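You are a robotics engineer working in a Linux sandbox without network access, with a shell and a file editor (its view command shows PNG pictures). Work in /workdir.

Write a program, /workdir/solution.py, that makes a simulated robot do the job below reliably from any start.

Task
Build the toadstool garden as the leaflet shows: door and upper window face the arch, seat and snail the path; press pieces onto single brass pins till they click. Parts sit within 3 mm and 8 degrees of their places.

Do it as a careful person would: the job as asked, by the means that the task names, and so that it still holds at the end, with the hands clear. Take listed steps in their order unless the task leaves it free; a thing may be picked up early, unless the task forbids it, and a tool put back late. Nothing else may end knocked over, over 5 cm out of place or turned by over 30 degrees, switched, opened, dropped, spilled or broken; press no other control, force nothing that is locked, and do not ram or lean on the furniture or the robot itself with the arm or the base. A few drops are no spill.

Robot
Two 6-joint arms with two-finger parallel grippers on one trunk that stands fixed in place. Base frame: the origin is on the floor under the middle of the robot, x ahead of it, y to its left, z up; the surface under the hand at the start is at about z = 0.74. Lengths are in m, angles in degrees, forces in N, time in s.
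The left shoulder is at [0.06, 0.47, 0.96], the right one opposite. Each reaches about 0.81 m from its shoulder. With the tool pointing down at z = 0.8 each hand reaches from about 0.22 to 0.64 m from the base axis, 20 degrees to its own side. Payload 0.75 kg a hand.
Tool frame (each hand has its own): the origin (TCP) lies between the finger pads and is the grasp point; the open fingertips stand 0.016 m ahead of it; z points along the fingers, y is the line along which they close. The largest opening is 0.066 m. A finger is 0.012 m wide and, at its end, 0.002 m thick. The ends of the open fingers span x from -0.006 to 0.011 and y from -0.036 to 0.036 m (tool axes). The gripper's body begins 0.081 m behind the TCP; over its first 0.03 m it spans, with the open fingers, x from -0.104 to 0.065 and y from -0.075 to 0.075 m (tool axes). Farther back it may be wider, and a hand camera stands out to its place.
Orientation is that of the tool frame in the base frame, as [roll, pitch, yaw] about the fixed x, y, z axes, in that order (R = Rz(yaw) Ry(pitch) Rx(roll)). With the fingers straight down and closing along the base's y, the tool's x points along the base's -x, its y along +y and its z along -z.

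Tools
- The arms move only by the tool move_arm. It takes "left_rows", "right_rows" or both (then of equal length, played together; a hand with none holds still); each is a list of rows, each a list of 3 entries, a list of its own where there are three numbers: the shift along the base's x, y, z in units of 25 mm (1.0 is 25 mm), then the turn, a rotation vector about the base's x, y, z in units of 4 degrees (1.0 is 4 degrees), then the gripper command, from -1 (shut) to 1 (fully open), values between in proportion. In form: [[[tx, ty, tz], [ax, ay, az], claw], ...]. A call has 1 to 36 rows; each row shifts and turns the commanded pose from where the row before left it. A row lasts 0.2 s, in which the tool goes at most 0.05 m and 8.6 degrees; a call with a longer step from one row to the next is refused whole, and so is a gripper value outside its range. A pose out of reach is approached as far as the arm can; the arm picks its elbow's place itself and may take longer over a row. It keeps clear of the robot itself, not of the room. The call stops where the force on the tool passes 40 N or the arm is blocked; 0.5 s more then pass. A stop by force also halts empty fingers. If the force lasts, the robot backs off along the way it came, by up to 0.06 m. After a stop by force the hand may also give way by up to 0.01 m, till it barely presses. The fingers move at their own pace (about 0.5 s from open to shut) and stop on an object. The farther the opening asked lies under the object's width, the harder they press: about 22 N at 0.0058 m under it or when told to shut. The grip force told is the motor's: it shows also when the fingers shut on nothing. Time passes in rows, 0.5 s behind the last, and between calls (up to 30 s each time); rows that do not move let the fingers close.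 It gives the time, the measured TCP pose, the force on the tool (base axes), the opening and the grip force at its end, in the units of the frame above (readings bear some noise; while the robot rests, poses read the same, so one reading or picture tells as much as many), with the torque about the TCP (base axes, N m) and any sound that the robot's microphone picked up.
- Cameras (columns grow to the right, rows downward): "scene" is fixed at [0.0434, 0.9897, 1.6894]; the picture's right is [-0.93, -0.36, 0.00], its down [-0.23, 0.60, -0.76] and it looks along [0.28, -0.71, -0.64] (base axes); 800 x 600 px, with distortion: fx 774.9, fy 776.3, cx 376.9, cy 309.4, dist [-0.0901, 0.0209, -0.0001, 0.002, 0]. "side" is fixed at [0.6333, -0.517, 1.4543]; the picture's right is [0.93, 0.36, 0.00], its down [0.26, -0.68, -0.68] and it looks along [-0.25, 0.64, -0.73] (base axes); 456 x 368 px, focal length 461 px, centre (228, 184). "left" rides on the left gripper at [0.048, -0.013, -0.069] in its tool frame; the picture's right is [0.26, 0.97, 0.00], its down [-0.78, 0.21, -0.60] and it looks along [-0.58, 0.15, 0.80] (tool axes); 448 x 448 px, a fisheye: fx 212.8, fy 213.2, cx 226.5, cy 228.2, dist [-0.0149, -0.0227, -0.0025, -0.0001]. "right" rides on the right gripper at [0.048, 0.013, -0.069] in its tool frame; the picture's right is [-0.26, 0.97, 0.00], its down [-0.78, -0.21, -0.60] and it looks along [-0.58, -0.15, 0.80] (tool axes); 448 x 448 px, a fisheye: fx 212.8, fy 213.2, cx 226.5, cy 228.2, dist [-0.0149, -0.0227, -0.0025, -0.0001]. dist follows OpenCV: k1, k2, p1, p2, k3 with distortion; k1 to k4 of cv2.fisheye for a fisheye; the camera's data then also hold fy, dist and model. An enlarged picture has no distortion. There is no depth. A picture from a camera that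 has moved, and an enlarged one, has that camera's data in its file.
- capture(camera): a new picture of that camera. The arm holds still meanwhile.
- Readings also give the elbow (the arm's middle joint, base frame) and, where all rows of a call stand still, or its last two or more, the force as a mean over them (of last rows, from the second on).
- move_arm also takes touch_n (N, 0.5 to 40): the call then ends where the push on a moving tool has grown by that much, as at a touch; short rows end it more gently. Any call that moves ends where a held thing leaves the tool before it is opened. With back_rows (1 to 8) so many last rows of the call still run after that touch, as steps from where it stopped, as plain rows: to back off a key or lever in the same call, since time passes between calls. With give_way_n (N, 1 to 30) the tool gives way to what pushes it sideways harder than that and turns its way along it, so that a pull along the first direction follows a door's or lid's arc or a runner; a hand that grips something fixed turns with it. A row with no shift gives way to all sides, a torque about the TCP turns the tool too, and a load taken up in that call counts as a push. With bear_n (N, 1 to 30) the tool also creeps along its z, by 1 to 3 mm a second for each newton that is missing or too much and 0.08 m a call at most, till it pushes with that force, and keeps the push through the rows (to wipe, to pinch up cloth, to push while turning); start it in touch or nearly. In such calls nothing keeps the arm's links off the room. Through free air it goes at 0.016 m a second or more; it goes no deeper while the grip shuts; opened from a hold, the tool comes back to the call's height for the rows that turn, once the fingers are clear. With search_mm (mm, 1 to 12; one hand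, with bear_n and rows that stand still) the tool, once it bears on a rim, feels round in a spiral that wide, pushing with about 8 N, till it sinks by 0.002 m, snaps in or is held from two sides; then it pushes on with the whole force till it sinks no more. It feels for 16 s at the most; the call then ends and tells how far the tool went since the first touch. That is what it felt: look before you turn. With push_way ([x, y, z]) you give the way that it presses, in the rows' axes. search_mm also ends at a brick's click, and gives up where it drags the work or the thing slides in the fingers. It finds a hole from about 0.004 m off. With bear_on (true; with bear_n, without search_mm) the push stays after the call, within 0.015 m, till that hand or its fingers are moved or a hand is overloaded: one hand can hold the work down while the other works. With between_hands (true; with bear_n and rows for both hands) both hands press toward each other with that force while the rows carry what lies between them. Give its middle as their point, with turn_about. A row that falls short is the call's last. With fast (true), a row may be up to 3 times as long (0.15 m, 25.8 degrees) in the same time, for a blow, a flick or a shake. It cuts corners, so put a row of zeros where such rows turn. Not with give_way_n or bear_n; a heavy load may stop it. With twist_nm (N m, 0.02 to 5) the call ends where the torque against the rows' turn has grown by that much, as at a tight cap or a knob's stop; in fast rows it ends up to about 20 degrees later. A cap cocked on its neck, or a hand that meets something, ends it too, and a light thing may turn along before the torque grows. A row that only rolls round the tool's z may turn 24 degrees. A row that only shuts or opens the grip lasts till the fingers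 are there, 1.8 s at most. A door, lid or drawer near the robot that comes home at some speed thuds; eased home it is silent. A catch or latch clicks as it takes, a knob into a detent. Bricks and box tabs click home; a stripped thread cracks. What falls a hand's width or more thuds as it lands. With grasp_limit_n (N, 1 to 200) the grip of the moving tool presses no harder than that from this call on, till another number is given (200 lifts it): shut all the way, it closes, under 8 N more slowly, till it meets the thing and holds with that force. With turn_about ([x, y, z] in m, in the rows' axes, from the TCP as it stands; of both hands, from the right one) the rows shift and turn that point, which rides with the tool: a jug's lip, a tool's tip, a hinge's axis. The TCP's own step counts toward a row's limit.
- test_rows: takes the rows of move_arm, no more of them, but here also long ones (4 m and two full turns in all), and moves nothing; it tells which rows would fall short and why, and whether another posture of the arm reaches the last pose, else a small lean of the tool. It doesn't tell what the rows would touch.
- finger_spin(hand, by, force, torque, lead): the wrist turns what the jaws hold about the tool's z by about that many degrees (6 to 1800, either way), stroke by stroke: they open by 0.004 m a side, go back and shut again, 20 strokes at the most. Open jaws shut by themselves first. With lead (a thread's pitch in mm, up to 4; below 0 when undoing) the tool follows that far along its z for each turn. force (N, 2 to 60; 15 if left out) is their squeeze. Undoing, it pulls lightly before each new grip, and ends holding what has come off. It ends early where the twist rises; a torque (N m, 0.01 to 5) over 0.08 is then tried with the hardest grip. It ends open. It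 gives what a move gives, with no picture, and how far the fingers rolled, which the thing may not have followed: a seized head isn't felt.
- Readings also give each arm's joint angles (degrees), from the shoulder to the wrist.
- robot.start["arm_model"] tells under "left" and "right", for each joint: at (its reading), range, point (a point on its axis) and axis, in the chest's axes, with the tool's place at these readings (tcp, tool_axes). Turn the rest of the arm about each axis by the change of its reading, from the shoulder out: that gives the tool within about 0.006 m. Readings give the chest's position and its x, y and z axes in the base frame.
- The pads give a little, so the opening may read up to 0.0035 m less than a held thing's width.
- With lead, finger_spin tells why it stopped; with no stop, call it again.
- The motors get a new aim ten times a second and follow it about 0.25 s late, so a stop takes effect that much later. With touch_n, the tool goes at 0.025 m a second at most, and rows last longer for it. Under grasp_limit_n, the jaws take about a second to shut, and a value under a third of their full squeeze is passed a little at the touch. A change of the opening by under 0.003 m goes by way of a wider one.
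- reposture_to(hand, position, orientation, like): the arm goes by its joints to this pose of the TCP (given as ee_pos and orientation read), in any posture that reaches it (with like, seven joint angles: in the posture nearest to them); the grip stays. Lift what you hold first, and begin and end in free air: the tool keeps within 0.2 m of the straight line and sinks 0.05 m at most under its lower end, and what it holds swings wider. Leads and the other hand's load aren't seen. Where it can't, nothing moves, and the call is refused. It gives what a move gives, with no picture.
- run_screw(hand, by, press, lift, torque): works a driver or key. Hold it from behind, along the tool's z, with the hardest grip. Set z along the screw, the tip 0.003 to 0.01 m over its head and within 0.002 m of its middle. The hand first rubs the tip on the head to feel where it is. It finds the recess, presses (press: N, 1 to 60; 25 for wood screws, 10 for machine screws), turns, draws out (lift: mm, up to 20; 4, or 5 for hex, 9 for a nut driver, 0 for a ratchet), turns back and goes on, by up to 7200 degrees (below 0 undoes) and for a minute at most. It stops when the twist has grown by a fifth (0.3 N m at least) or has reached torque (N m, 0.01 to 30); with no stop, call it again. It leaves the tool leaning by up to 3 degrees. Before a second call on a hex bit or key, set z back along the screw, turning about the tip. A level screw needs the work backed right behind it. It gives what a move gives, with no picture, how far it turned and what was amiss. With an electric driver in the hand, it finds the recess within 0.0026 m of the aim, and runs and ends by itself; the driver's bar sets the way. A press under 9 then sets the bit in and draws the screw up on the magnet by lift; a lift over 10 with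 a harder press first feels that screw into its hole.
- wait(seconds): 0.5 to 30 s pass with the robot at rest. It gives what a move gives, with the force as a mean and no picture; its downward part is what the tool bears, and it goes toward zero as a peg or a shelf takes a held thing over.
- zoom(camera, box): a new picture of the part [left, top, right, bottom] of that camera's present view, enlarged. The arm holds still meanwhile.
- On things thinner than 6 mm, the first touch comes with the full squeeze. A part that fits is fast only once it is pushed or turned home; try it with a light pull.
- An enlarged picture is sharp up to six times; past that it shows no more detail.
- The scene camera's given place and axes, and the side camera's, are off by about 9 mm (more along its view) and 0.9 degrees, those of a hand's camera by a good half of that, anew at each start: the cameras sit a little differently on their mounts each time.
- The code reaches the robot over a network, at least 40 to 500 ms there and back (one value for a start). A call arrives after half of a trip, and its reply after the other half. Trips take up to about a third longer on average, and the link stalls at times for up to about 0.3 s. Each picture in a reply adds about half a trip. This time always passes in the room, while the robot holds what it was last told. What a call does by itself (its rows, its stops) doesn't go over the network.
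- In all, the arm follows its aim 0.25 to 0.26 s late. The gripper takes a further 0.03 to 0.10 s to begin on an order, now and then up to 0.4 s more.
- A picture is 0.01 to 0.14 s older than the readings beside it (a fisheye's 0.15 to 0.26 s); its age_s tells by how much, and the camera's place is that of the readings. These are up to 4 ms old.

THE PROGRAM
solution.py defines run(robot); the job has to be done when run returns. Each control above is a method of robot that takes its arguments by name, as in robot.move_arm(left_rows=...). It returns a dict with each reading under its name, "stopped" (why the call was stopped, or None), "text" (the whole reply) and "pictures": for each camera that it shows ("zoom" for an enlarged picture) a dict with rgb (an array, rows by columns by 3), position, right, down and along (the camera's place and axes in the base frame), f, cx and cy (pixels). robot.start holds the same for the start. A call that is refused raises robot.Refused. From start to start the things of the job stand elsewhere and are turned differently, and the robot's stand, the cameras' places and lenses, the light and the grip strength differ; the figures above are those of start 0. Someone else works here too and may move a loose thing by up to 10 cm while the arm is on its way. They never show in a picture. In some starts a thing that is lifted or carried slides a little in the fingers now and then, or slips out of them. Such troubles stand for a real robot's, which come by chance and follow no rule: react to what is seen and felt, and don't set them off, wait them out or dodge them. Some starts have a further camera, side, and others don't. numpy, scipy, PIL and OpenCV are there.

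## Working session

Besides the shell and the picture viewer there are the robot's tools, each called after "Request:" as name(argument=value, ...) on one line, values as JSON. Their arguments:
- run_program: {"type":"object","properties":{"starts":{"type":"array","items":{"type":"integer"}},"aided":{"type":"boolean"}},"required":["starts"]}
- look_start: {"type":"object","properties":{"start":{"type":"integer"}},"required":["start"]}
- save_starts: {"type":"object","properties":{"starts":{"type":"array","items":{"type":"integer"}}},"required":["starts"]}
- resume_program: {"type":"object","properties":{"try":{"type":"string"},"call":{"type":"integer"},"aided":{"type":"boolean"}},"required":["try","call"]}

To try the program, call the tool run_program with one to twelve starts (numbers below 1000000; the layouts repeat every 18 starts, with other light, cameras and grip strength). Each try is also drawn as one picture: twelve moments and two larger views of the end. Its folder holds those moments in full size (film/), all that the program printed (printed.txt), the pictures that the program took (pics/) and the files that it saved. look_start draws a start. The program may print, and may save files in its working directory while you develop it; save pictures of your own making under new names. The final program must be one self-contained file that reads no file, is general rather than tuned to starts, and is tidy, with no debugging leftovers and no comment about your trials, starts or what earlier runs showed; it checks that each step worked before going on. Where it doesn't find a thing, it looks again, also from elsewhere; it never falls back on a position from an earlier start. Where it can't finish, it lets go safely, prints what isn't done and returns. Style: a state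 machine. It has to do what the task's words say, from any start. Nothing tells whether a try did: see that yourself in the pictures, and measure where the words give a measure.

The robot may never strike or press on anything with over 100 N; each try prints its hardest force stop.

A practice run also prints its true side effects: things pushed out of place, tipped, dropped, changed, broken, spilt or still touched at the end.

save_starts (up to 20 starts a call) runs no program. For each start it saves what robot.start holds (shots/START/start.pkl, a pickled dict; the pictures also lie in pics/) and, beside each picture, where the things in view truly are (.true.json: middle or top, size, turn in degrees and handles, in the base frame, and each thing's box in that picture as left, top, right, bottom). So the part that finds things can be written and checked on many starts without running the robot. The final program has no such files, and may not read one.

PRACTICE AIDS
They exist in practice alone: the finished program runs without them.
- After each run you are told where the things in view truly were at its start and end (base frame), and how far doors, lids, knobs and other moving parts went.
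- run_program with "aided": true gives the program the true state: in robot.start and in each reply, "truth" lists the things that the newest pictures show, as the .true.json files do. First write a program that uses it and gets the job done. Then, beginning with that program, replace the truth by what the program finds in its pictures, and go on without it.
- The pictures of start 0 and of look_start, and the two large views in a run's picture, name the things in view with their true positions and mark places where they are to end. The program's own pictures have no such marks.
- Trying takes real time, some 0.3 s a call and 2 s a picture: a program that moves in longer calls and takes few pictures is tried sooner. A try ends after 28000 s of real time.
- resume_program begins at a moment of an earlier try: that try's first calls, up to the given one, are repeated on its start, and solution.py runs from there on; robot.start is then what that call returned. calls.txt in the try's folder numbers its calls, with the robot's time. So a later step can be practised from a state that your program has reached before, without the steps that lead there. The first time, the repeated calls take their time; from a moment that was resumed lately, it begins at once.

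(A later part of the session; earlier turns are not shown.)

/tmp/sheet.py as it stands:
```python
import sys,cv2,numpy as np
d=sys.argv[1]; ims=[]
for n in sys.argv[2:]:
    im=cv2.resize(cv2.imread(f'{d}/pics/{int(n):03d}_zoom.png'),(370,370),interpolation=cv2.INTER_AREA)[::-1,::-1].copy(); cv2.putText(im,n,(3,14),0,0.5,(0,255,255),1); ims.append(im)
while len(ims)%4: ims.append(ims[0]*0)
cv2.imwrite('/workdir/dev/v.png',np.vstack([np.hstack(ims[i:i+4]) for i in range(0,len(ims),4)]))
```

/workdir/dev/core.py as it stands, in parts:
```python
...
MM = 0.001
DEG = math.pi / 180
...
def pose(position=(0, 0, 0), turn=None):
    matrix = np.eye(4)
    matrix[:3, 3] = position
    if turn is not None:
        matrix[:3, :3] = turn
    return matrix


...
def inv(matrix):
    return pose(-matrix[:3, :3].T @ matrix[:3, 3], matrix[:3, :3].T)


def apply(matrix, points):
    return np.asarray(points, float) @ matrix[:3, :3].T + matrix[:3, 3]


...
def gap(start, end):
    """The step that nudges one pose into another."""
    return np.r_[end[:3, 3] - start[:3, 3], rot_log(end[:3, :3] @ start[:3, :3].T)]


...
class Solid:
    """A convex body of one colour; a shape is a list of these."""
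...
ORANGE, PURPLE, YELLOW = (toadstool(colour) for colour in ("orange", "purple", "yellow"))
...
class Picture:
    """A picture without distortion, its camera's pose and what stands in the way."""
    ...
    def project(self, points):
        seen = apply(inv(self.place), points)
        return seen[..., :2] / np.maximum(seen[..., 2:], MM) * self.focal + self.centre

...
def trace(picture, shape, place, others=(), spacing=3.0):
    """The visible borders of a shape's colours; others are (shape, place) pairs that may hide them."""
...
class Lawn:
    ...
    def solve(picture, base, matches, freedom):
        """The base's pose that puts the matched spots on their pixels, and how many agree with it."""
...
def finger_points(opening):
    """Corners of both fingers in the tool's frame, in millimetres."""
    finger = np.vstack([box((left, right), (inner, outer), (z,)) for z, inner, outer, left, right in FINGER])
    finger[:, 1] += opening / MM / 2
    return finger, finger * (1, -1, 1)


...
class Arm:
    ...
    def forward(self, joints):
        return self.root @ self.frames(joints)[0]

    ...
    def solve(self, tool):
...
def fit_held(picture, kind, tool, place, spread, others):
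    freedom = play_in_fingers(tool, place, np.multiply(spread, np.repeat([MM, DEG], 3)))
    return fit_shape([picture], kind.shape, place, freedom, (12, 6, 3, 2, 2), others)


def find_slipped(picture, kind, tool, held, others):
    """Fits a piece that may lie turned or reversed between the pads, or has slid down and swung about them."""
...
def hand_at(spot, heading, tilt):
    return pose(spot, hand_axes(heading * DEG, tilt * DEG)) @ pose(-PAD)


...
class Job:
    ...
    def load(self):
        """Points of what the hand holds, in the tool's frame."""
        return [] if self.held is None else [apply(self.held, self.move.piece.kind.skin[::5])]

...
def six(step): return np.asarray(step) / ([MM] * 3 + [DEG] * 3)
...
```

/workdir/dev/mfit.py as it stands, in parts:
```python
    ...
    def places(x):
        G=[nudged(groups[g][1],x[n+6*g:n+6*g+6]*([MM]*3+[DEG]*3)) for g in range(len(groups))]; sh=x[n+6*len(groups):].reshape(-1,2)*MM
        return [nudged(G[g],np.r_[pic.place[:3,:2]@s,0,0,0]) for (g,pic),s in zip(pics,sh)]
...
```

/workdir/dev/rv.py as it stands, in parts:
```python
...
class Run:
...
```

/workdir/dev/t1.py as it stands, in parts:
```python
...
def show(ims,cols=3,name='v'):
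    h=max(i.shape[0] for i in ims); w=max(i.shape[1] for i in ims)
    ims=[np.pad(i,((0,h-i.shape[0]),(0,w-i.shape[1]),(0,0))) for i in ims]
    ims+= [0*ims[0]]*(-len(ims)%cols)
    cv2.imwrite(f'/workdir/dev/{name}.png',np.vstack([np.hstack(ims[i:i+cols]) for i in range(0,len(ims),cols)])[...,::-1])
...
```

View /workdir/dev/v1.png

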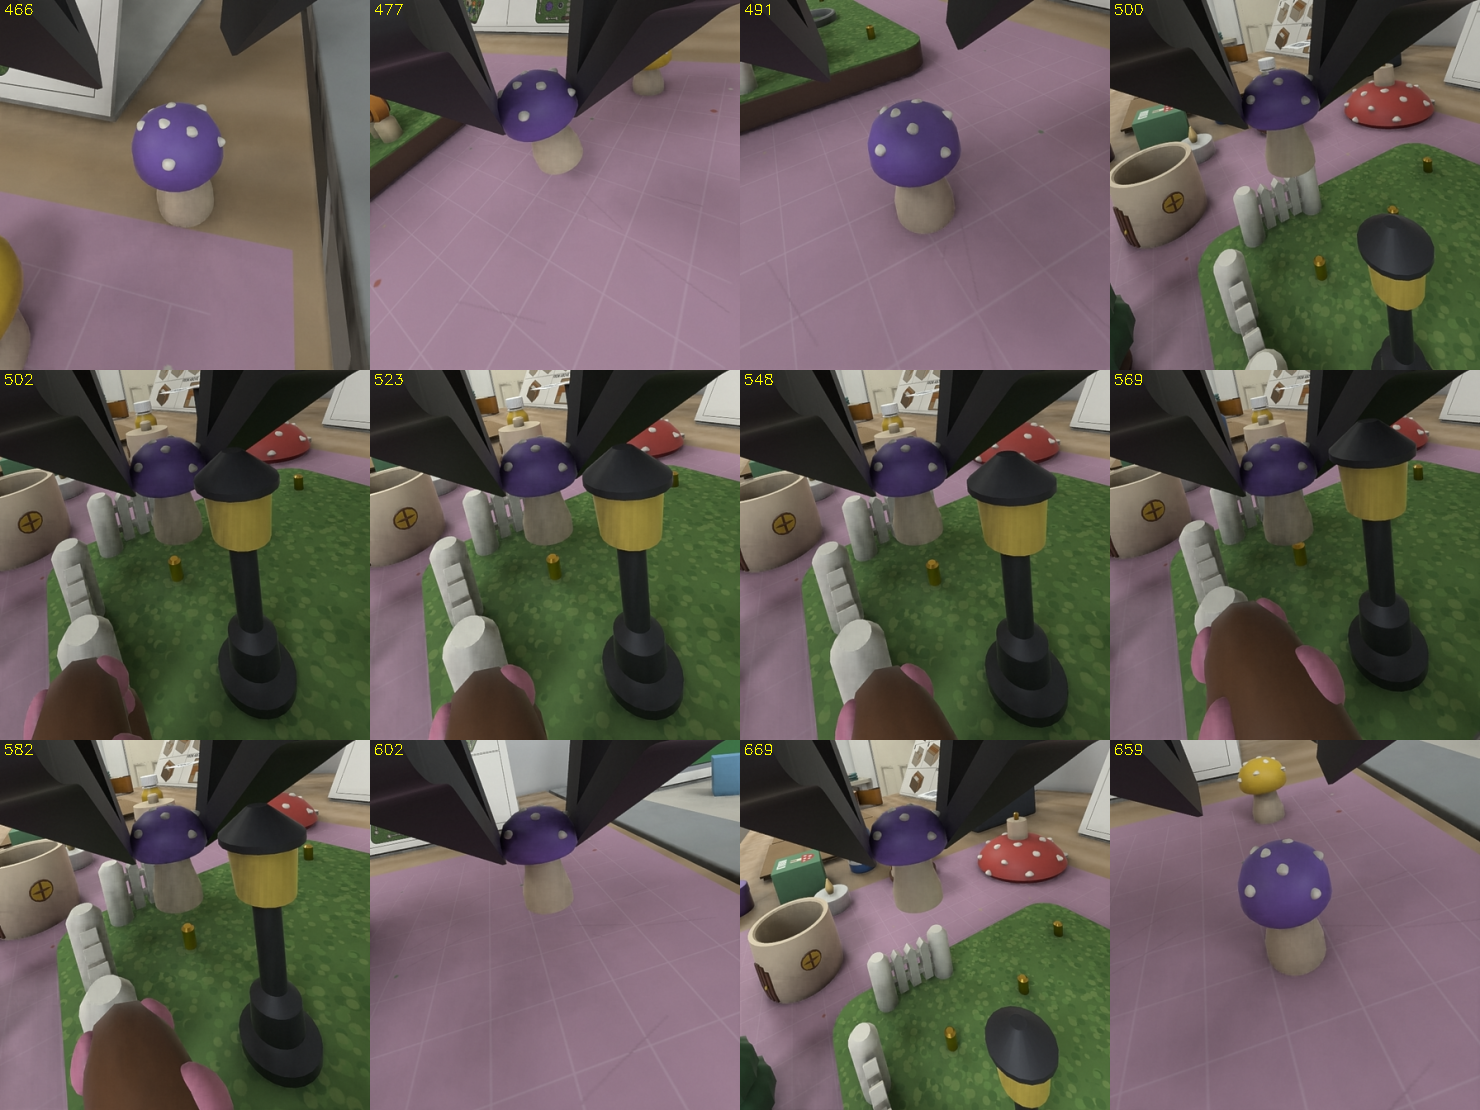

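View /workdir/dev/v.png

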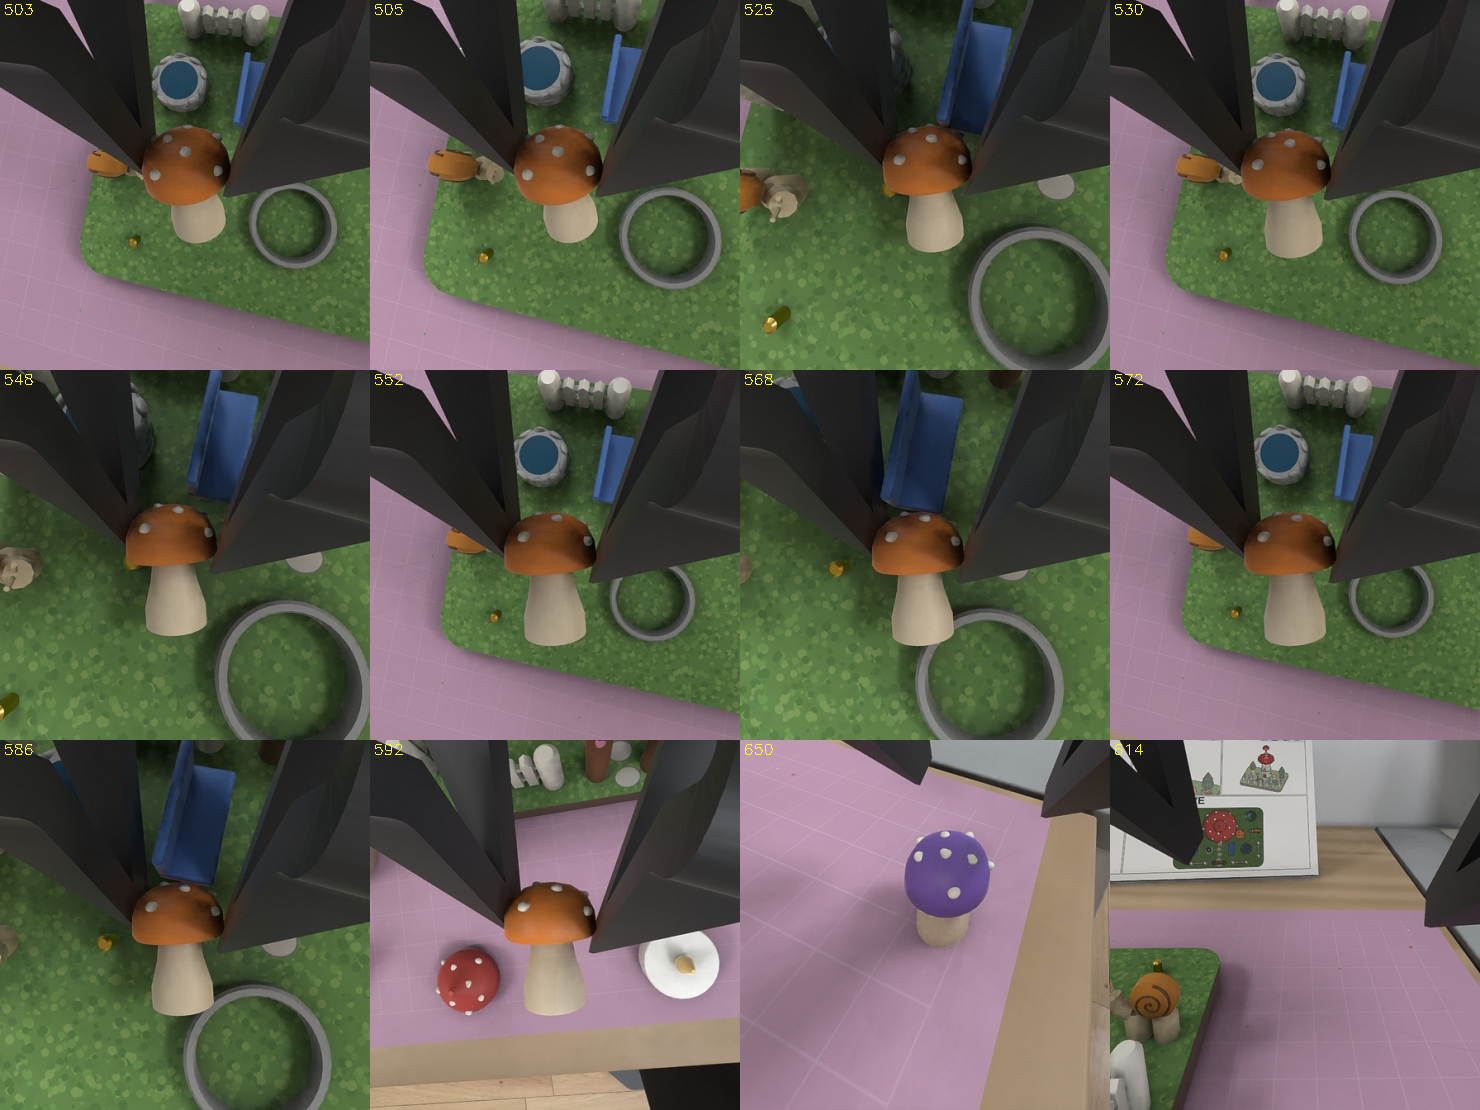

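```bash
cd /workdir && python /tmp/sheet.py runs/028_start108 473 484 486 500; cat src/h_find.py
```

```text
# ---------------------------------------------------------------- finding pieces

CELL = 2 * MM
CORNER = np.array([0.1, -0.66])     # the maps of the table begin here
CELLS = (420, 660)
WORKSPACE = ((0.18, -0.48), (0.82, 0.5))


def on_level(picture, image, height):
    """An image of the picture's size, laid onto the table's map at some height."""
    return cv2.warpPerspective(image, picture.homography(pose((*CORNER, height)), CELL), CELLS,
                               flags=cv2.WARP_INVERSE_MAP | cv2.INTER_LINEAR)


def colour_spots(pictures, colour, radius, height, count):
    """The places where all pictures show a patch of this colour and radius at this height."""
    total = views = 0
    for picture in pictures:
        in_view = picture.open_view.astype(np.float32)
        total = total + on_level(picture, picture.likeness(colour) * in_view, height)
        views = views + on_level(picture, in_view, height)
    share, size = total / (views + 0.2), min(radius, 0.03) / CELL
    score = cv2.GaussianBlur(share, (0, 0), 0.3 * size) - cv2.GaussianBlur(share, (0, 0), 1.2 * size)
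    rows, columns = np.nonzero((score == cv2.dilate(score, np.ones((15, 15)))) & (score > 0.04))
    spots = CORNER + np.c_[columns, rows][np.argsort(-score[rows, columns])] * CELL
    return spots[((spots > WORKSPACE[0]) & (spots < WORKSPACE[1])).all(1)][:count]


def best_views(pictures, point, count=4):
    """The pictures that show a point, those first that have it near their middle."""
    showing = [picture for picture in pictures if picture.shows(point, 15)]
    return sorted(showing, key=lambda picture: norm(picture.project(point) - picture.size / 2))[:count]


def sweep(pictures, shape, places, radius):
    """Of these poses and all their level shifts within the radius, the one that best frames the shape's colours."""
    shifts = box(*[np.linspace(-radius, radius, 13)] * 2, (0,))
    colours = {solid.colour for solid in shape}
    maps = [{colour: cv2.blur(picture.likeness(colour), (3, 3)) for colour in colours} for picture in pictures]
    best, most = places[0], -1
    for place in places:
        scores, count = np.zeros(len(shifts)), 10
        for picture, likeness in zip(pictures, maps):
            outline = trace(picture, shape, place, spacing=6)
            moves = picture.project(place[:3, 3] + shifts) - picture.project(place[:3, 3])
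            step = outline.normals * radius / 7 * picture.focal / norm(place[:3, 3] - picture.place[:3, 3])
            count += len(step)
            for colour in np.unique(outline.colours):
                rows = outline.colours == colour
                inside, outside = (cv2.remap(likeness[colour], (pixels[rows] + moves[:, None]).astype(np.float32),
                                             None, cv2.INTER_NEAREST)
                                   for pixels in (outline.pixels - step, outline.pixels + step))
                scores += (inside * (1 - outside)).sum(1)
        if scores.max() / count > most:
            best, most = pose(shifts[scores.argmax()]) @ place, scores.max() / count
    return best


def turns_of(kind, place, stride):
    """The pose turned about the vertical into all ways that look different."""
    pivot = apply(place, kind.waist)
    return [upright(*pivot, yaw) @ pose(-pivot) @ place for yaw in np.arange(0, kind.period_at(place) or DEG, stride)]


def unmoved(kind, place):
    """How far a loose piece may be from where it was seen before."""
    return np.array([5 * MM, 5 * MM, 0.5 * MM, 0.01 * DEG, 0.01 * DEG, (6 if kind.period_at(place) else 0.01) * DEG])


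def examine(views, kind, place, others=()):
    """Fits a loose piece whose place is known roughly and whose turn is not."""
    fallen = has_fallen(place)
    if kind.radius > 16 * MM:
        place = sweep(views, kind.shape, turns_of(kind, place, 30 * DEG)[:12 if fallen else 6], kind.radius)
    places = [sweep(views, kind.shape, turns_of(kind, place, 15 * DEG), 9 * MM)]
    if kind in REVERSIBLE or fallen:
        places.append(sweep(views, kind.shape, turns_of(kind, places[0], 15 * DEG)[11:14], 12 * MM))
    return max((fit_shape(views, kind.shape, place, PROPPED if fallen else UPRIGHT, (6, 4, 2), others)
                for place in places), key=lambda fit: fit.support)


def reconsider(picture, kind, fit, others):
    """The fit, or a clearly better one with the piece turned another way."""
    if fit.support > 0.8 or not (kind in OBLONG or has_fallen(fit.place)):
        return fit
    afresh = examine([picture], kind, fit.place, others)
    return afresh if afresh.support > fit.support + 0.1 else fit


def swung(held, angle):
    """A pose in the tool's frame, turned about the line through the pads."""
    return pose(PAD, rot((0, angle, 0))) @ pose(-PAD) @ held


def play_in_fingers(tool, place, spread):
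    """Covariance of a held piece's pose, from deviations in the tool's axes about the pads."""
    axes, lever = tool[:3, :3], place[:3, 3] - apply(tool, PAD)
    effect = np.block([[axes, np.cross(axes.T, lever).T], [np.zeros((3, 3)), axes]]) * spread
    return effect @ effect.T


def fit_held(picture, kind, tool, place, spread, others):
    freedom = play_in_fingers(tool, place, np.multiply(spread, np.repeat([MM, DEG], 3)))
    return fit_shape([picture], kind.shape, place, freedom, (12, 6, 3, 2, 2), others)


def find_slipped(picture, kind, tool, held, others):
    """Fits a piece that may lie turned or reversed between the pads, or has slid down and swung about them."""
    pads, ranges = pose(apply(tool, PAD)), (range(-40, 41, 8), range(172, 189, 8))
    groups = [[pads @ upright(0, 0, 0, yaw * DEG) @ inv(pads) @ tool @ held for yaw in yaws]
              for yaws in ranges[:(kind in OBLONG) + (kind in REVERSIBLE)]]
    for slide in np.arange(-4, 26, 4) * MM:
        lower = inv(tool) @ raised(tool @ held, -slide)
        groups.append([tool @ swung(lower, angle * DEG) for angle in range(-96, 97, 8)])
    fits = [fit_held(picture, kind, tool, sweep([picture], kind.shape, places, 3 * MM), (4, 0.5, 4, 3, 8, 4), others)
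            for places in groups]
    return max(fits, key=lambda fit: fit.support * min(fit.length, 120))


def match_marks(pictures, kind, place):
    """All turns of a storey, this one first, and how much of its door and windows is found and missed at each."""
    marks = [solid for solid in kind.shape if norm(solid.points.mean(0)[:2]) > 0.02]
    spots = skin(marks, 1.5 * MM)
    places = turns_of(kind, place, 3 * DEG)
    found, missed = np.zeros((2, len(places)))
    for picture in pictures:
        marked = np.maximum(picture.likeness("brown"), picture.likeness("pane"))
        points = np.array([apply(turned, spots) for turned in places])
        outward, sight = (points - place[:3, 3]) * (1, 1, 0), picture.place[:3, 3] - points
        facing = (outward * sight).sum(2) / norm(outward, axis=2) / norm(sight, axis=2)
        pixels = picture.project(points)
        columns, rows = np.moveaxis(np.clip(pixels, 0, picture.size - 1).astype(int), -1, 0)
        weights = np.maximum(facing - 0.15, 0) * picture.holds(pixels) * picture.open_view[rows, columns]
        found += (weights * marked[rows, columns]).sum(1)
        missed += (weights * (1 - marked[rows, columns])).sum(1)
    return places, found, missed


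def turn_by_marks(pictures, kind, place):
    """A storey turned so that its door and windows match the pictures, and whether any was seen."""
    places, found, missed = match_marks(pictures, kind, place)
    best = np.argmax(found - 0.6 * missed)
    log('   marks', kind.name, found[best].round(1), missed[best].round(1), round(yaw_of(places[best]) / DEG))  # DEV
    views = best_views(pictures, apply(place, kind.core), 8)
    fit = fit_shape(views, kind.shape, places[best], unmoved(kind, place), (6, 4, 2, 2))
    return fit.place, bool(found[best] > max(8, missed[best]))


@dataclass(eq=False)
class Piece:
    kind: Kind
    place: np.ndarray
    turn_seen: bool = True
    within_reach: bool = False      # known to be so even when the garden has grown
    detours: int = 0

    @property
    def core(self):
        return apply(self.place, self.kind.core)

    @property
    def fallen(self):
        return has_fallen(self.place)

    def covers(self, point):
        """Whether a point lies in the piece or close above or beside it."""
        return norm(apply(self.place, self.kind.skin[::8])[:, :2] - point[:2], axis=1).min() < 5 * MM


def find_pieces(pictures, kind, levels, count, known):
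    """Up to count pieces of a kind that stand or lie on one of the levels and are not among the known ones."""
    sure, doubtful = [], []

    def is_new(point):
        return len(sure) < count and not any(piece.covers(point) for piece in known + sure)

    for posture, level in itertools.product(kind.postures, levels):
        if len(sure) >= count:
            break
        colour, middle = (kind.flank, kind.waist) if has_fallen(posture) else (kind.colour, kind.core)
        height = level + apply(posture, middle)[2]
        for spot in filter(is_new, colour_spots(pictures, colour, kind.radius, height, 32)):
            views = best_views(pictures, np.r_[spot, height], 6 if kind in REVERSIBLE else 4)
            fit = examine(views, kind, upright(*spot, level) @ posture)
            piece = Piece(kind, fit.place, kind not in STOREYS)
            if fit.length > 40 and fit.support > 0.5 and is_new(piece.core):
                log('   found', kind.name, fit.support, fit.length, piece.core / MM, lean_of(fit.place) / DEG) if piece.fallen or fit.support < 0.68 else 0  # DEV
                if fit.support > 0.68 + 0.1 * piece.fallen:
                    sure.append(piece)
                else:
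                    doubtful.append((fit.support - 0.05 * piece.fallen, piece))
    for _, piece in sorted(doubtful, key=lambda rated: -rated[0]):
        if is_new(piece.core):
            sure.append(piece)
    return sure
```

View /workdir/dev/v.png

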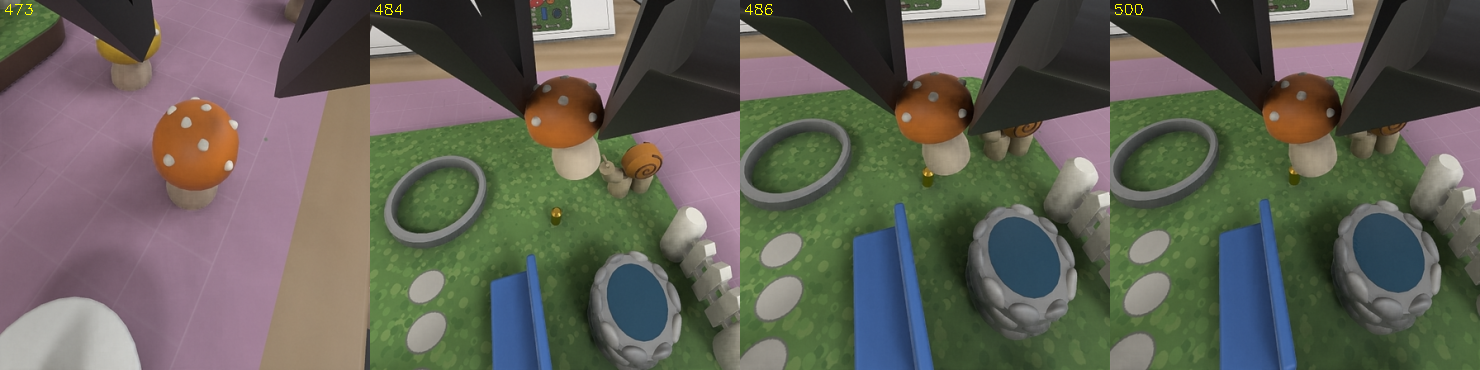

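```bash
cd /workdir && cat src/e_vision.py; sed -n '/^class Kind/,$p' src/d_kit.py | head -120
```

```text
# ---------------------------------------------------------------- pictures

def colour_space(rgb):
    red, green, blue = np.moveaxis(np.log(np.asarray(rgb, np.float32) + 12), -1, 0)
    return np.stack([(red - green) / 0.06, (blue - green) / 0.07, (red + green + blue) / 0.5], -1)


def likeness_tables():
    """For each colour, how much every RGB value looks like it, from 0 to 1."""
    levels = np.arange(64) * 4 + 2
    values = colour_space(np.stack(np.meshgrid(levels, levels, levels, indexing="ij"), -1).reshape(-1, 3))
    tables = {}
    for name, shades in COLOURS.items():
        shades = colour_space(shades)
        nearest = np.inf
        for dark, light in zip(shades, shades[1:]):
            span = light - dark
            along = np.clip((values - dark) @ span / (span @ span), 0, 1)
            nearest = np.minimum(nearest, ((values - dark - along[:, None] * span) ** 2).sum(1))
        leeway = 4 + 0.06 * np.sum(shades[-1, :2] ** 2)
        tables[name] = (1 / (1 + (nearest / leeway) ** 2)).astype(np.float32)
    return tables


LIKENESS = likeness_tables()


def colour_index(rgb):
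    level = np.clip(rgb, 0, 255).astype(np.int32) // 4
    return level[..., 0] * 4096 + level[..., 1] * 64 + level[..., 2]


def greenish(rgb):
    red, green, blue = np.moveaxis(rgb, -1, 0)
    return (green > 1.14 * red + 2) & (green < 1.7 * red) & (green > 1.4 * blue + 2)


class Picture:
    """A picture without distortion, its camera's pose and what stands in the way."""

    def __init__(self, data, place, gain=1.0, hand=()):
        self.rgb = cv2.GaussianBlur((data["rgb"] * gain).astype(np.float32), (0, 0), 0.6)
        self.size = np.array(self.rgb.shape[1::-1])
        self.focal, self.centre = data["f"], np.array([data["cx"], data["cy"]])
        self.place = place
        self.hand = list(hand)

    def project(self, points):
        seen = apply(inv(self.place), points)
        return seen[..., :2] / np.maximum(seen[..., 2:], MM) * self.focal + self.centre

    def rays(self, pixels):
        flat = (np.asarray(pixels, float) - self.centre) / self.focal
        return np.concatenate([flat, np.ones_like(flat[..., :1])], -1) @ self.place[:3, :3].T

    def onto_level(self, pixels, height):
        rays, eye = self.rays(pixels), self.place[:3, 3]
        return eye + rays * (height - eye[2]) / np.minimum(rays[..., 2:], -0.05)

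    def holds(self, pixels, margin=3):
        return ((pixels > margin) & (pixels < self.size - 1 - margin)).all(-1)

    def colours_at(self, pixels):
        pixels = pixels.astype(np.float32)
        return cv2.remap(self.rgb, pixels[..., 0], pixels[..., 1], cv2.INTER_LINEAR,
                         borderMode=cv2.BORDER_REPLICATE)

    def index(self):
        return colour_index(self.rgb)

    def likeness(self, colour):
        return LIKENESS[colour][self.index]

    def homography(self, plane, cell):
        """The map to pixels from square cells on a frame's x-y plane."""
        lens = np.array([[self.focal, 0, self.centre[0]], [0, self.focal, self.centre[1]], [0, 0, 1]])
        return lens @ (inv(self.place) @ plane)[:3, [0, 1, 3]] * (cell, cell, 1)

    def open_view(self):
        return ~self.cover(self.hand, self.place, 4)

    def shows(self, point, margin=3):
        pixel = self.project(point)
        return bool(self.holds(pixel, margin) and self.open_view[int(pixel[1]), int(pixel[0])])

    def cover(self, solids, place, margin):
        """Mask of the pixels that the solids cover."""
        mask = np.zeros(self.size[::-1], np.uint8)
        for solid in solids:
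            pixels = np.clip(self.project(apply(place, solid.points)), -9999, 9999)
            cv2.fillConvexPoly(mask, cv2.convexHull(pixels.round().astype(np.int32)), 1)
        return cv2.dilate(mask, np.ones((2 * margin + 1,) * 2)) > 0

    def slopes(self, points, pivot):
        """Change of the points' pixels with a shift and a turn about the pivot."""
        axes = self.place[:3, :3]
        seen = (points - self.place[:3, 3]) @ axes
        shift = (axes.T[:2] - seen[:, :2, None] / seen[:, 2:, None] * axes[:, 2]) * self.focal / seen[:, 2:, None]
        return np.concatenate([shift, np.cross((points - pivot)[:, None], shift)], -1)


@dataclass
class Outline:
    points: np.ndarray      # in the shape's frame
    pixels: np.ndarray
    normals: np.ndarray
    colours: np.ndarray


def trace(picture, shape, place, others=(), spacing=3.0):
    """The visible borders of a shape's colours; others are (shape, place) pairs that may hide them."""
    samples, frames = [], []
    for solid in shape:
        pixels = picture.project(apply(place, solid.points))
        frames.append((solid, place, pixels))
        corner = cv2.convexHull(pixels.astype(np.float32), returnPoints=False).ravel()
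        after = np.roll(corner, -1)
        sides = pixels[after] - pixels[corner]
        lengths = norm(sides, axis=1) + 1e-9
        ends = np.cumsum(lengths)
        at = np.arange(0.5, ends[-1], max(spacing, ends[-1] / 400))
        k = np.searchsorted(ends, at)
        share = ((ends[k] - at) / lengths[k])[:, None]
        samples.append((solid.points[corner[k]] * share + solid.points[after[k]] * (1 - share),
                        sides[k][:, ::-1] * (1, -1) / lengths[k, None], np.full(len(k), solid.colour)))
    for solids, where in [*others, (picture.hand, picture.place)]:
        frames += [(solid, where, picture.project(apply(where, solid.points))) for solid in solids]
    points, normals, colours = (np.concatenate(column) for column in zip(*samples))
    world = apply(place, points)
    pixels = picture.project(world)
    depth = apply(inv(picture.place), world)[:, 2]
    keep = picture.holds(pixels) & (depth > 0.02)
    beside = pixels + 1.5 * normals
    rays = picture.rays(beside)
    nearest, same = np.full(len(points), np.inf), np.zeros(len(points), bool)
    for solid, where, spread in frames:
        near = np.flatnonzero(keep & ((beside > spread.min(0)) & (beside < spread.max(0))).all(1))
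        if len(near):
            entry = solid.entry(apply(inv(where), picture.place[:3, 3]), rays[near] @ where[:3, :3])
            first = near[entry < nearest[near]]
            same[first] = colours[first] == solid.colour
            nearest[near] = np.minimum(nearest[near], entry)
    keep &= ~same & (nearest > depth - 1.2 * MM)
    return Outline(points[keep], pixels[keep], normals[keep], colours[keep])


def find_edges(picture, outline, span):
    """Offsets along the normals to the likeliest edge of the right colour, and its worth from 0 to 1."""
    steps = np.arange(-span - 2.5, span + 2.6, 0.5)
    strip = picture.colours_at(outline.pixels[:, None] + outline.normals[:, None] * steps[:, None])
    index = colour_index(strip)
    like = np.zeros(index.shape, np.float32)
    for colour in np.unique(outline.colours):
        rows = outline.colours == colour
        like[rows] = LIKENESS[colour][index[rows]]
    change = norm(strip[:, 6:-4] - strip[:, 4:-6], axis=2)
    before, after = norm(strip[:, 5:-5] - strip[:, 3:-7], axis=2), norm(strip[:, 7:-3] - strip[:, 5:-5], axis=2)
    inside, outside = np.maximum(like[:, :-10], like[:, 2:-8]), like[:, 10:]
    contrast = ((strip[:, 9:-1] - strip[:, 1:-9]) ** 2).sum(2)
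    worth = ((change >= before) & (change >= after)) * contrast / (contrast + 250) * inside * (1 - 0.8 * outside)
    worth *= change / (change.max(1, keepdims=True) * 0.3 + change * 0.7 + 1e-6)
    best = np.argmax(worth * np.exp(-(steps[5:-5] / span) ** 2), 1)
    pick = np.arange(len(best)), best
    bend = before[pick] + after[pick] - 2 * change[pick] - 1e-6
    return steps[5:-5][best] + 0.5 * np.clip((before[pick] - after[pick]) / (2 * bend), -1, 1), worth[pick]


UPRIGHT = np.array([50 * MM, 50 * MM, 1.0 * MM, 0.01 * DEG, 0.01 * DEG, 60 * DEG])
PROPPED = np.array([50 * MM, 50 * MM, 1.5 * MM, 2 * DEG, 2 * DEG, 60 * DEG])
FREE = np.array([50 * MM] * 3 + [30 * DEG] * 3)


@dataclass
class Fit:
    place: np.ndarray
    support: float = 0.0    # share of the outline that lies on fitting edges
    length: int = 0         # number of outline points in view


def fit_shape(pictures, shape, place, freedom, spans=(6, 4, 2, 2), others=()):
    """Moves the shape till its outline lies on the pictures' edges.

    freedom holds the standard deviations about the given pose, or a whole covariance matrix.
    """
    stiffness = np.linalg.inv(freedom) if freedom.ndim == 2 else np.diag(freedom ** -2.0)
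    fit = Fit(place)
    for span in spans:
        found = []
        for picture in pictures:
            outline = trace(picture, shape, fit.place, others)
            if len(outline.points):
                slopes = picture.slopes(apply(fit.place, outline.points), fit.place[:3, 3])
                found.append((np.einsum("ni,nij->nj", outline.normals, slopes), *find_edges(picture, outline, span)))
        if not found:
            return Fit(fit.place)
        slopes, offsets, worth = (np.concatenate(column) for column in zip(*found))
        step = np.zeros(6)
        for width in (span / 2, span / 3, span / 4, span / 4):
            weights = worth / (width ** 2 + (offsets - slopes @ step) ** 2) / 3
            certainty = slopes.T @ (slopes * weights[:, None])
            step = np.linalg.solve(certainty + stiffness,
                                   slopes.T @ (weights * offsets) + stiffness @ gap(fit.place, place))
        support = np.mean((np.abs(offsets - slopes @ step) < 1.2) * np.minimum(worth / 0.25, 1))
        fit = Fit(nudged(fit.place, step), support, len(worth))
    return fit


class Kind:
    """A sort of piece, in a frame that lies in the middle of its foot.

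    key is a colour that it shows from above and the height of that patch; flank is the same for when it has fallen.
    period is the turn after which it looks the same, and falls are the turns about x at which it can lie.
    """

    def __init__(self, name, key, shape, grips, period=0, depth=9, clicks=False, falls=(), flank=None):
        self.name, self.grips, self.clicks = name, grips, clicks
        self.colour, self.core = key[0], np.array([0, 0, key[1] * MM])
        self.flank, self.waist = (flank or key)[0], np.array([0, 0, (flank or key)[1] * MM])
        self.shape = [Solid(colour, points) for colour, points in shape]
        self.period, self.depth = period * DEG, depth * MM
        self.skin = skin(self.shape, 1.5 * MM)
        self.height = self.skin[:, 2].max()
        self.radius = norm(self.skin[:, :2], axis=1).max()
        self.postures = [np.eye(4)] + [self.resting(pose(turn=rot((angle * DEG, 0, 0))) @ pose(-self.waist), 0)
                                       for angle in falls]

    def resting(self, place, level):
        """The pose lowered or raised till the piece just touches this level."""
        return raised(place, level - apply(place, self.skin)[:, 2].min())

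    def posture_near(self, place):
        return max(self.postures, key=lambda posture: posture[2, :3] @ place[2, :3])

    def period_at(self, place):
        """The turn about the vertical after which the piece looks as in this pose; 0 if it always does."""
        return 2 * math.pi if has_fallen(place) else self.period


def has_fallen(place):
    return lean_of(place) > 50 * DEG


def window(angle, back, front, height):
    return "brown", rod((0, -back, height), (0, -front, height), 6.75, 16) @ rot((0, 0, angle * DEG)).T


def toadstool(colour):
    return Kind(colour + " toadstool", (colour, 26),
                [("beige", lathe([(9.25, 0), (9.25, 4), (6.9, 20)])),
                 (colour, lathe([(13.6, 20.8), (13.85, 23), (13.45, 27), (11.75, 31), (8.15, 34), (1, 36.1)]))],
                [Grip((0, 0, 24), 27), Grip((0, 0, 28), 27, cost=8)], clicks=True, falls=[77])


BOW = [(14 * math.cos(a), 0, 37 + 13.85 * math.sin(a)) for a in np.linspace(0, math.pi, 9)]
FENCE = Kind("fence", ("white", 16),
             [("white", lathe([(5.8, 0), (5.8, 26.9), (3.5, 30)], x)) for x in (-18, 18)]
             + [("white", np.r_[box((x - 2.6, x + 2.6), (-2.5, 2.5), (3, 24.8)), box((x,), (-2.5, 2.5), (27.9,))])
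                for x in (-8, 0, 8)]
             + [("white", box((-13, 13), (-1.5, 1.5), (z - 1.4, z + 1.4))) for z in (9.4, 20.4)],
             [Grip((-18, 0, 17), 11.6, (0,), 60, 16), Grip((18, 0, 17), 11.6, (180,), 60, 16),
              Grip((18, 0, 17), 11.6, (0,)), Grip((-18, 0, 17), 11.6, (180,)),
              Grip((0, 0, 17), 47.6, ACROSS, cost=3)], period=180, falls=[90])
ARCH = Kind("arch", ("brown", 50),
            [("brown", lathe([(5.75, 0), (5.75, 35.8), (4.6, 37)], x)) for x in (-14, 14)]
            + [("brown", rod(start, end, 3.85)) for start, end in zip(BOW, BOW[1:])],
            [Grip((-14, 0, 22), 11.4, (0,), 60, 60), Grip((14, 0, 22), 11.4, (180,), 60, 60),
             Grip((14, 0, 24), 11.4, (0,)), Grip((-14, 0, 24), 11.4, (180,)),
             Grip((0, 0, 28), 39.4, ACROSS, cost=3)], period=180, falls=[90], flank=("brown", 28))
SEAT = Kind("seat", ("blue", 15),
            [("blue", lathe([(5.7, 0), (5.7, 14)], x)) for x in (-10, 10)]
            + [("blue", box((-17.8, 17.8), (-7.9, 7.9), (13.4, 16.7))),
               ("blue", box((-17.8, 17.8), (5.1, 7.9), (15, 29.6)))],
            [Grip((0, 0, 15.5), 15.8, ALONG, 48), Grip((0, 3, 16), 36, ACROSS, 12),
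             Grip((0, 0, 19.5), 15.8, ALONG, 48, cost=8), Grip((0, 3, 20), 36, ACROSS, 12, cost=8)],
            period=360, falls=[-90, 81])
SNAIL = Kind("snail", ("orange", 22),
             [("beige", lathe([(5.8, 0), (5.8, 11.2), (4, 12.7)], x)) for x in (-6.5, 6.5)]
             + [("orange", rod((3, -3.1, 21.9), (3, 3.1, 21.9), 10.45, 24)),
                ("brown", rod((2.4, -6.4, 21.5), (2.4, 6.4, 21.5), 6.1, 16)),
                ("beige", rod((-7, 0, 10.7), (-14.2, 0, 16), 3.9)),
                ("beige", rod((-14.2, 0, 16), (-17.4, 0, 22.1), 3.9))],
             [Grip((3, 0, 22), 11.8, ALONG, 60), Grip((3, 0, 26), 11.8, ALONG, 60, cost=8),
              Grip((-4, 0, 22), 34.7, ACROSS, cost=8)], period=360, falls=[-88, 88])
LAMP = Kind("lamp", ("black", 56),
            [("black", lathe([(9.45, 0), (9.45, 3), (5.9, 5)])), ("black", lathe([(5.9, 5), (5.9, 13.7), (3, 17.2)])),
             ("black", lathe([(3, 17.2), (3, 41.9)], sides=12)), ("brass", lathe([(6.2, 41.9), (6.45, 53.9)])),
             ("black", lathe([(8.45, 53.9), (8.45, 55.5), (1, 61.4)]))],
            [Grip((0, 0, 14.5), 11.8), Grip((0, 0, 54.5), 16.9, cost=15)], clicks=True, falls=[91])
WELL = Kind("well", ("water", 20),
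            [("grey", lathe([(14.5, 0), (15.1, 3), (15.25, 19), (14.2, 21.1)])),
             ("water", lathe([(10.5, 20), (10.5, 20.5)]))],
            [Grip((0, 0, 14), 29), Grip((0, 0, 20), 29, cost=8)], clicks=True, falls=[90], flank=("grey", 10))
TREE = Kind("tree", ("fir", 25),
            [("brown", lathe([(11, 0), (11, 2), (6, 11)])),
             ("fir", lathe([(12, 11.7), (16.4, 15.7), (16.4, 20.7), (11, 32)], sides=20)),
             ("fir", lathe([(14, 30.6), (14, 35.8), (9, 48)], sides=20)),
             ("fir", lathe([(9.3, 45), (9.3, 49.1), (0.6, 66.1)], sides=20))],
            [Grip((0, 0, 17), 31), Grip((0, 0, 34.5), 27, cost=10)], clicks=True, falls=[99])
TEA_LIGHT = Kind("tea light", ("white", 10),
                 [("white", lathe([(18.55, 0), (18.55, 15.6), (18.3, 16)], sides=32)),
                  ("amber", lathe([(2.6, 16), (4.35, 22.4), (0.8, 33.5)], sides=12))],
                 [Grip((0, 0, 16), 36.8), Grip((0, 0, 19), 36.8, cost=8)], depth=7, falls=[90])
LOWER = Kind("lower storey", ("beige", 30),
             [("beige", lathe([(27.9, 0), (28.85, 10), (28.55, 25), (27.4, 45.6)], sides=36)),
              ("brown", np.r_[box((-8.9, 8.9), (-27.3, -27.9), (1, 25.9)),
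                              box((-3.4, 3.4), (-27.8, -28.5), (1, 28.8))]),
              window(75, 27.8, 28.7, 25.4), window(-75, 27.8, 28.7, 25.4)],
             [Grip((0, 0, 39), 56)], period=360, depth=7, falls=[92])
UPPER = Kind("upper storey", ("beige", 36),
             [("beige", lathe([(22, 0), (22, 6.8)], sides=36)),
              ("brown", lathe([(28.4, 6.8), (28.4, 10.85)], sides=36)),
              ("beige", lathe([(25.5, 10.85), (23.5, 43.9)], sides=36)),
              ("beige", lathe([(5.9, 43.9), (5.9, 52.8), (4, 54)])), window(0, 23.9, 25.3, 23.55)],
             [Grip((0, 0, 37), 48, FROM_THE_FRONT), Grip((0, 0, 37), 48, cost=3), Grip((0, 0, 54.5), 11.8, cost=10)],
             period=360, depth=6, falls=[98.5])
ROOF = Kind("roof", ("red", 12),
            [("red", lathe([(45.2, 0), (47, 4), (45, 10), (40.4, 17), (33.6, 24), (23.4, 30), (15, 33), (9, 35)],
                           sides=40)),
             ("beige", lathe([(10.8, 34), (10.05, 53.2)])),
             ("brass", lathe([(2.4, 53.2), (2.4, 60.8), (1.2, 62)], sides=12))],
            [Grip((0, 0, 45), 20)], depth=10)
CAP = Kind("small cap", ("red", 9),
           [("red", lathe([(17.5, 0), (17.8, 4), (17.6, 8), (14.4, 13), (9.8, 18), (5.5, 22)], sides=32)),
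            ("red", lathe([(4.5, 22), (1, 28)], sides=12))],
           [Grip((0, 0, 8.5), 34)], clicks=True)
ORANGE, PURPLE, YELLOW = (toadstool(colour) for colour in ("orange", "purple", "yellow"))
```

```bash
cd /workdir/dev && cat > unaided.py <<'E'
"""pictures of an unaided run, with the calibration of a dev run on the same start"""
from rv import *
import json
def upic(r,d,n,side,opening):
    a=r.A[side]; J=json.load(open(f'{d}/pics/{n:03d}_zoom.json')); J['rgb']=cv2.imread(f'{d}/pics/{n:03d}_zoom.png')[...,::-1]
    cam=pose(J['position'],Rotation.from_matrix(np.array([J[k] for k in('right','down','along')]).T).as_matrix())
    tool=a.forward(a.solve(cam@inv(a.told_mount))+a.offsets)
    return Picture(J,tool@a.mount,a.gain,[Solid('black',apply(inv(a.mount),p*MM)/MM) for p in finger_points(opening)]),tool
def overlay(p,kind,places,size=448):
    sc=3; im=cv2.resize((255*np.clip(p.rgb/240,0,1)**0.8).astype(np.uint8),None,fx=sc,fy=sc,interpolation=cv2.INTER_CUBIC)
    for pl,c in zip(places,((0,255,255),(255,0,255),(255,255,0))):
        for q in ((trace(p,kind.shape,pl,spacing=4).pixels+.5)*sc).astype(int): cv2.circle(im,tuple(q.tolist()),2,c,-1)
    c=(p.project(apply(places[0],(0,0,kind.height/2)))*sc).astype(int); h=330; c=np.clip(c,h,448*sc-h)
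    return cv2.resize(im[c[1]-h:c[1]+h,c[0]-h:c[0]+h],(size,size),interpolation=cv2.INTER_AREA)[::-1,::-1].copy()
if __name__=='__main__':
    r=Run(29,108); d='/workdir/runs/028_start108'; ims=[]; held=None
    for n,sp in ((484,(1.5,.4,1.5,2,3,3)),(486,(1,.3,1,1,2,1)),(500,(1,.3,1,1,3,1))):
        p,tool=upic(r,d,n,'left',0.026); tilt=math.atan2(-tool[2,0],-tool[2,2])/DEG
        if held is None: held=inv(hand_at(np.array([0,0,.024]),0,round(tilt,-1)))
        place=tool@held; fit=fit_held(p,ORANGE,tool,place,sp,[]); s=find_slipped(p,ORANGE,tool,held,[])
        pad=lambda h:h@pose((0,0,.024))
        print(n,tilt,fit.support,fit.length,six(gap(pad(held),pad(inv(tool)@fit.place))),'slipped',s.support,s.length,six(gap(pad(held),pad(inv(tool)@s.place))), 'foot', apply(inv(r.base),fit.place[:3,3])/MM)
        ims.append(overlay(p,ORANGE,[place,fit.place,s.place])); held=inv(tool)@fit.place
    show(ims,3)
E
python unaided.py
```

```text
484 19.58711551758537 0.3076324 135 [ 0.18  0.04  0.4   1.    0.25 -1.28] slipped 0.31086087 125 [  -0.1     2.56    0.28   -1.05 -100.7    -1.28] foot [55.62  7.83 46.66]
486 20.362306620917444 0.3538352 132 [-0.02  0.    0.16  0.22  0.33 -0.18] slipped 0.43289825 81 [ -2.53   2.15   2.98   0.2  -46.39  -0.68] foot [55.86  5.32 20.32]
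500 20.3687929473961 0.34361315 134 [-0.05  0.08  0.07  0.14  0.77 -0.17] slipped 0.37140203 98 [ -2.91   2.32   3.71  -0.77 -70.42   0.37] foot [56.15  3.83 20.38]
```

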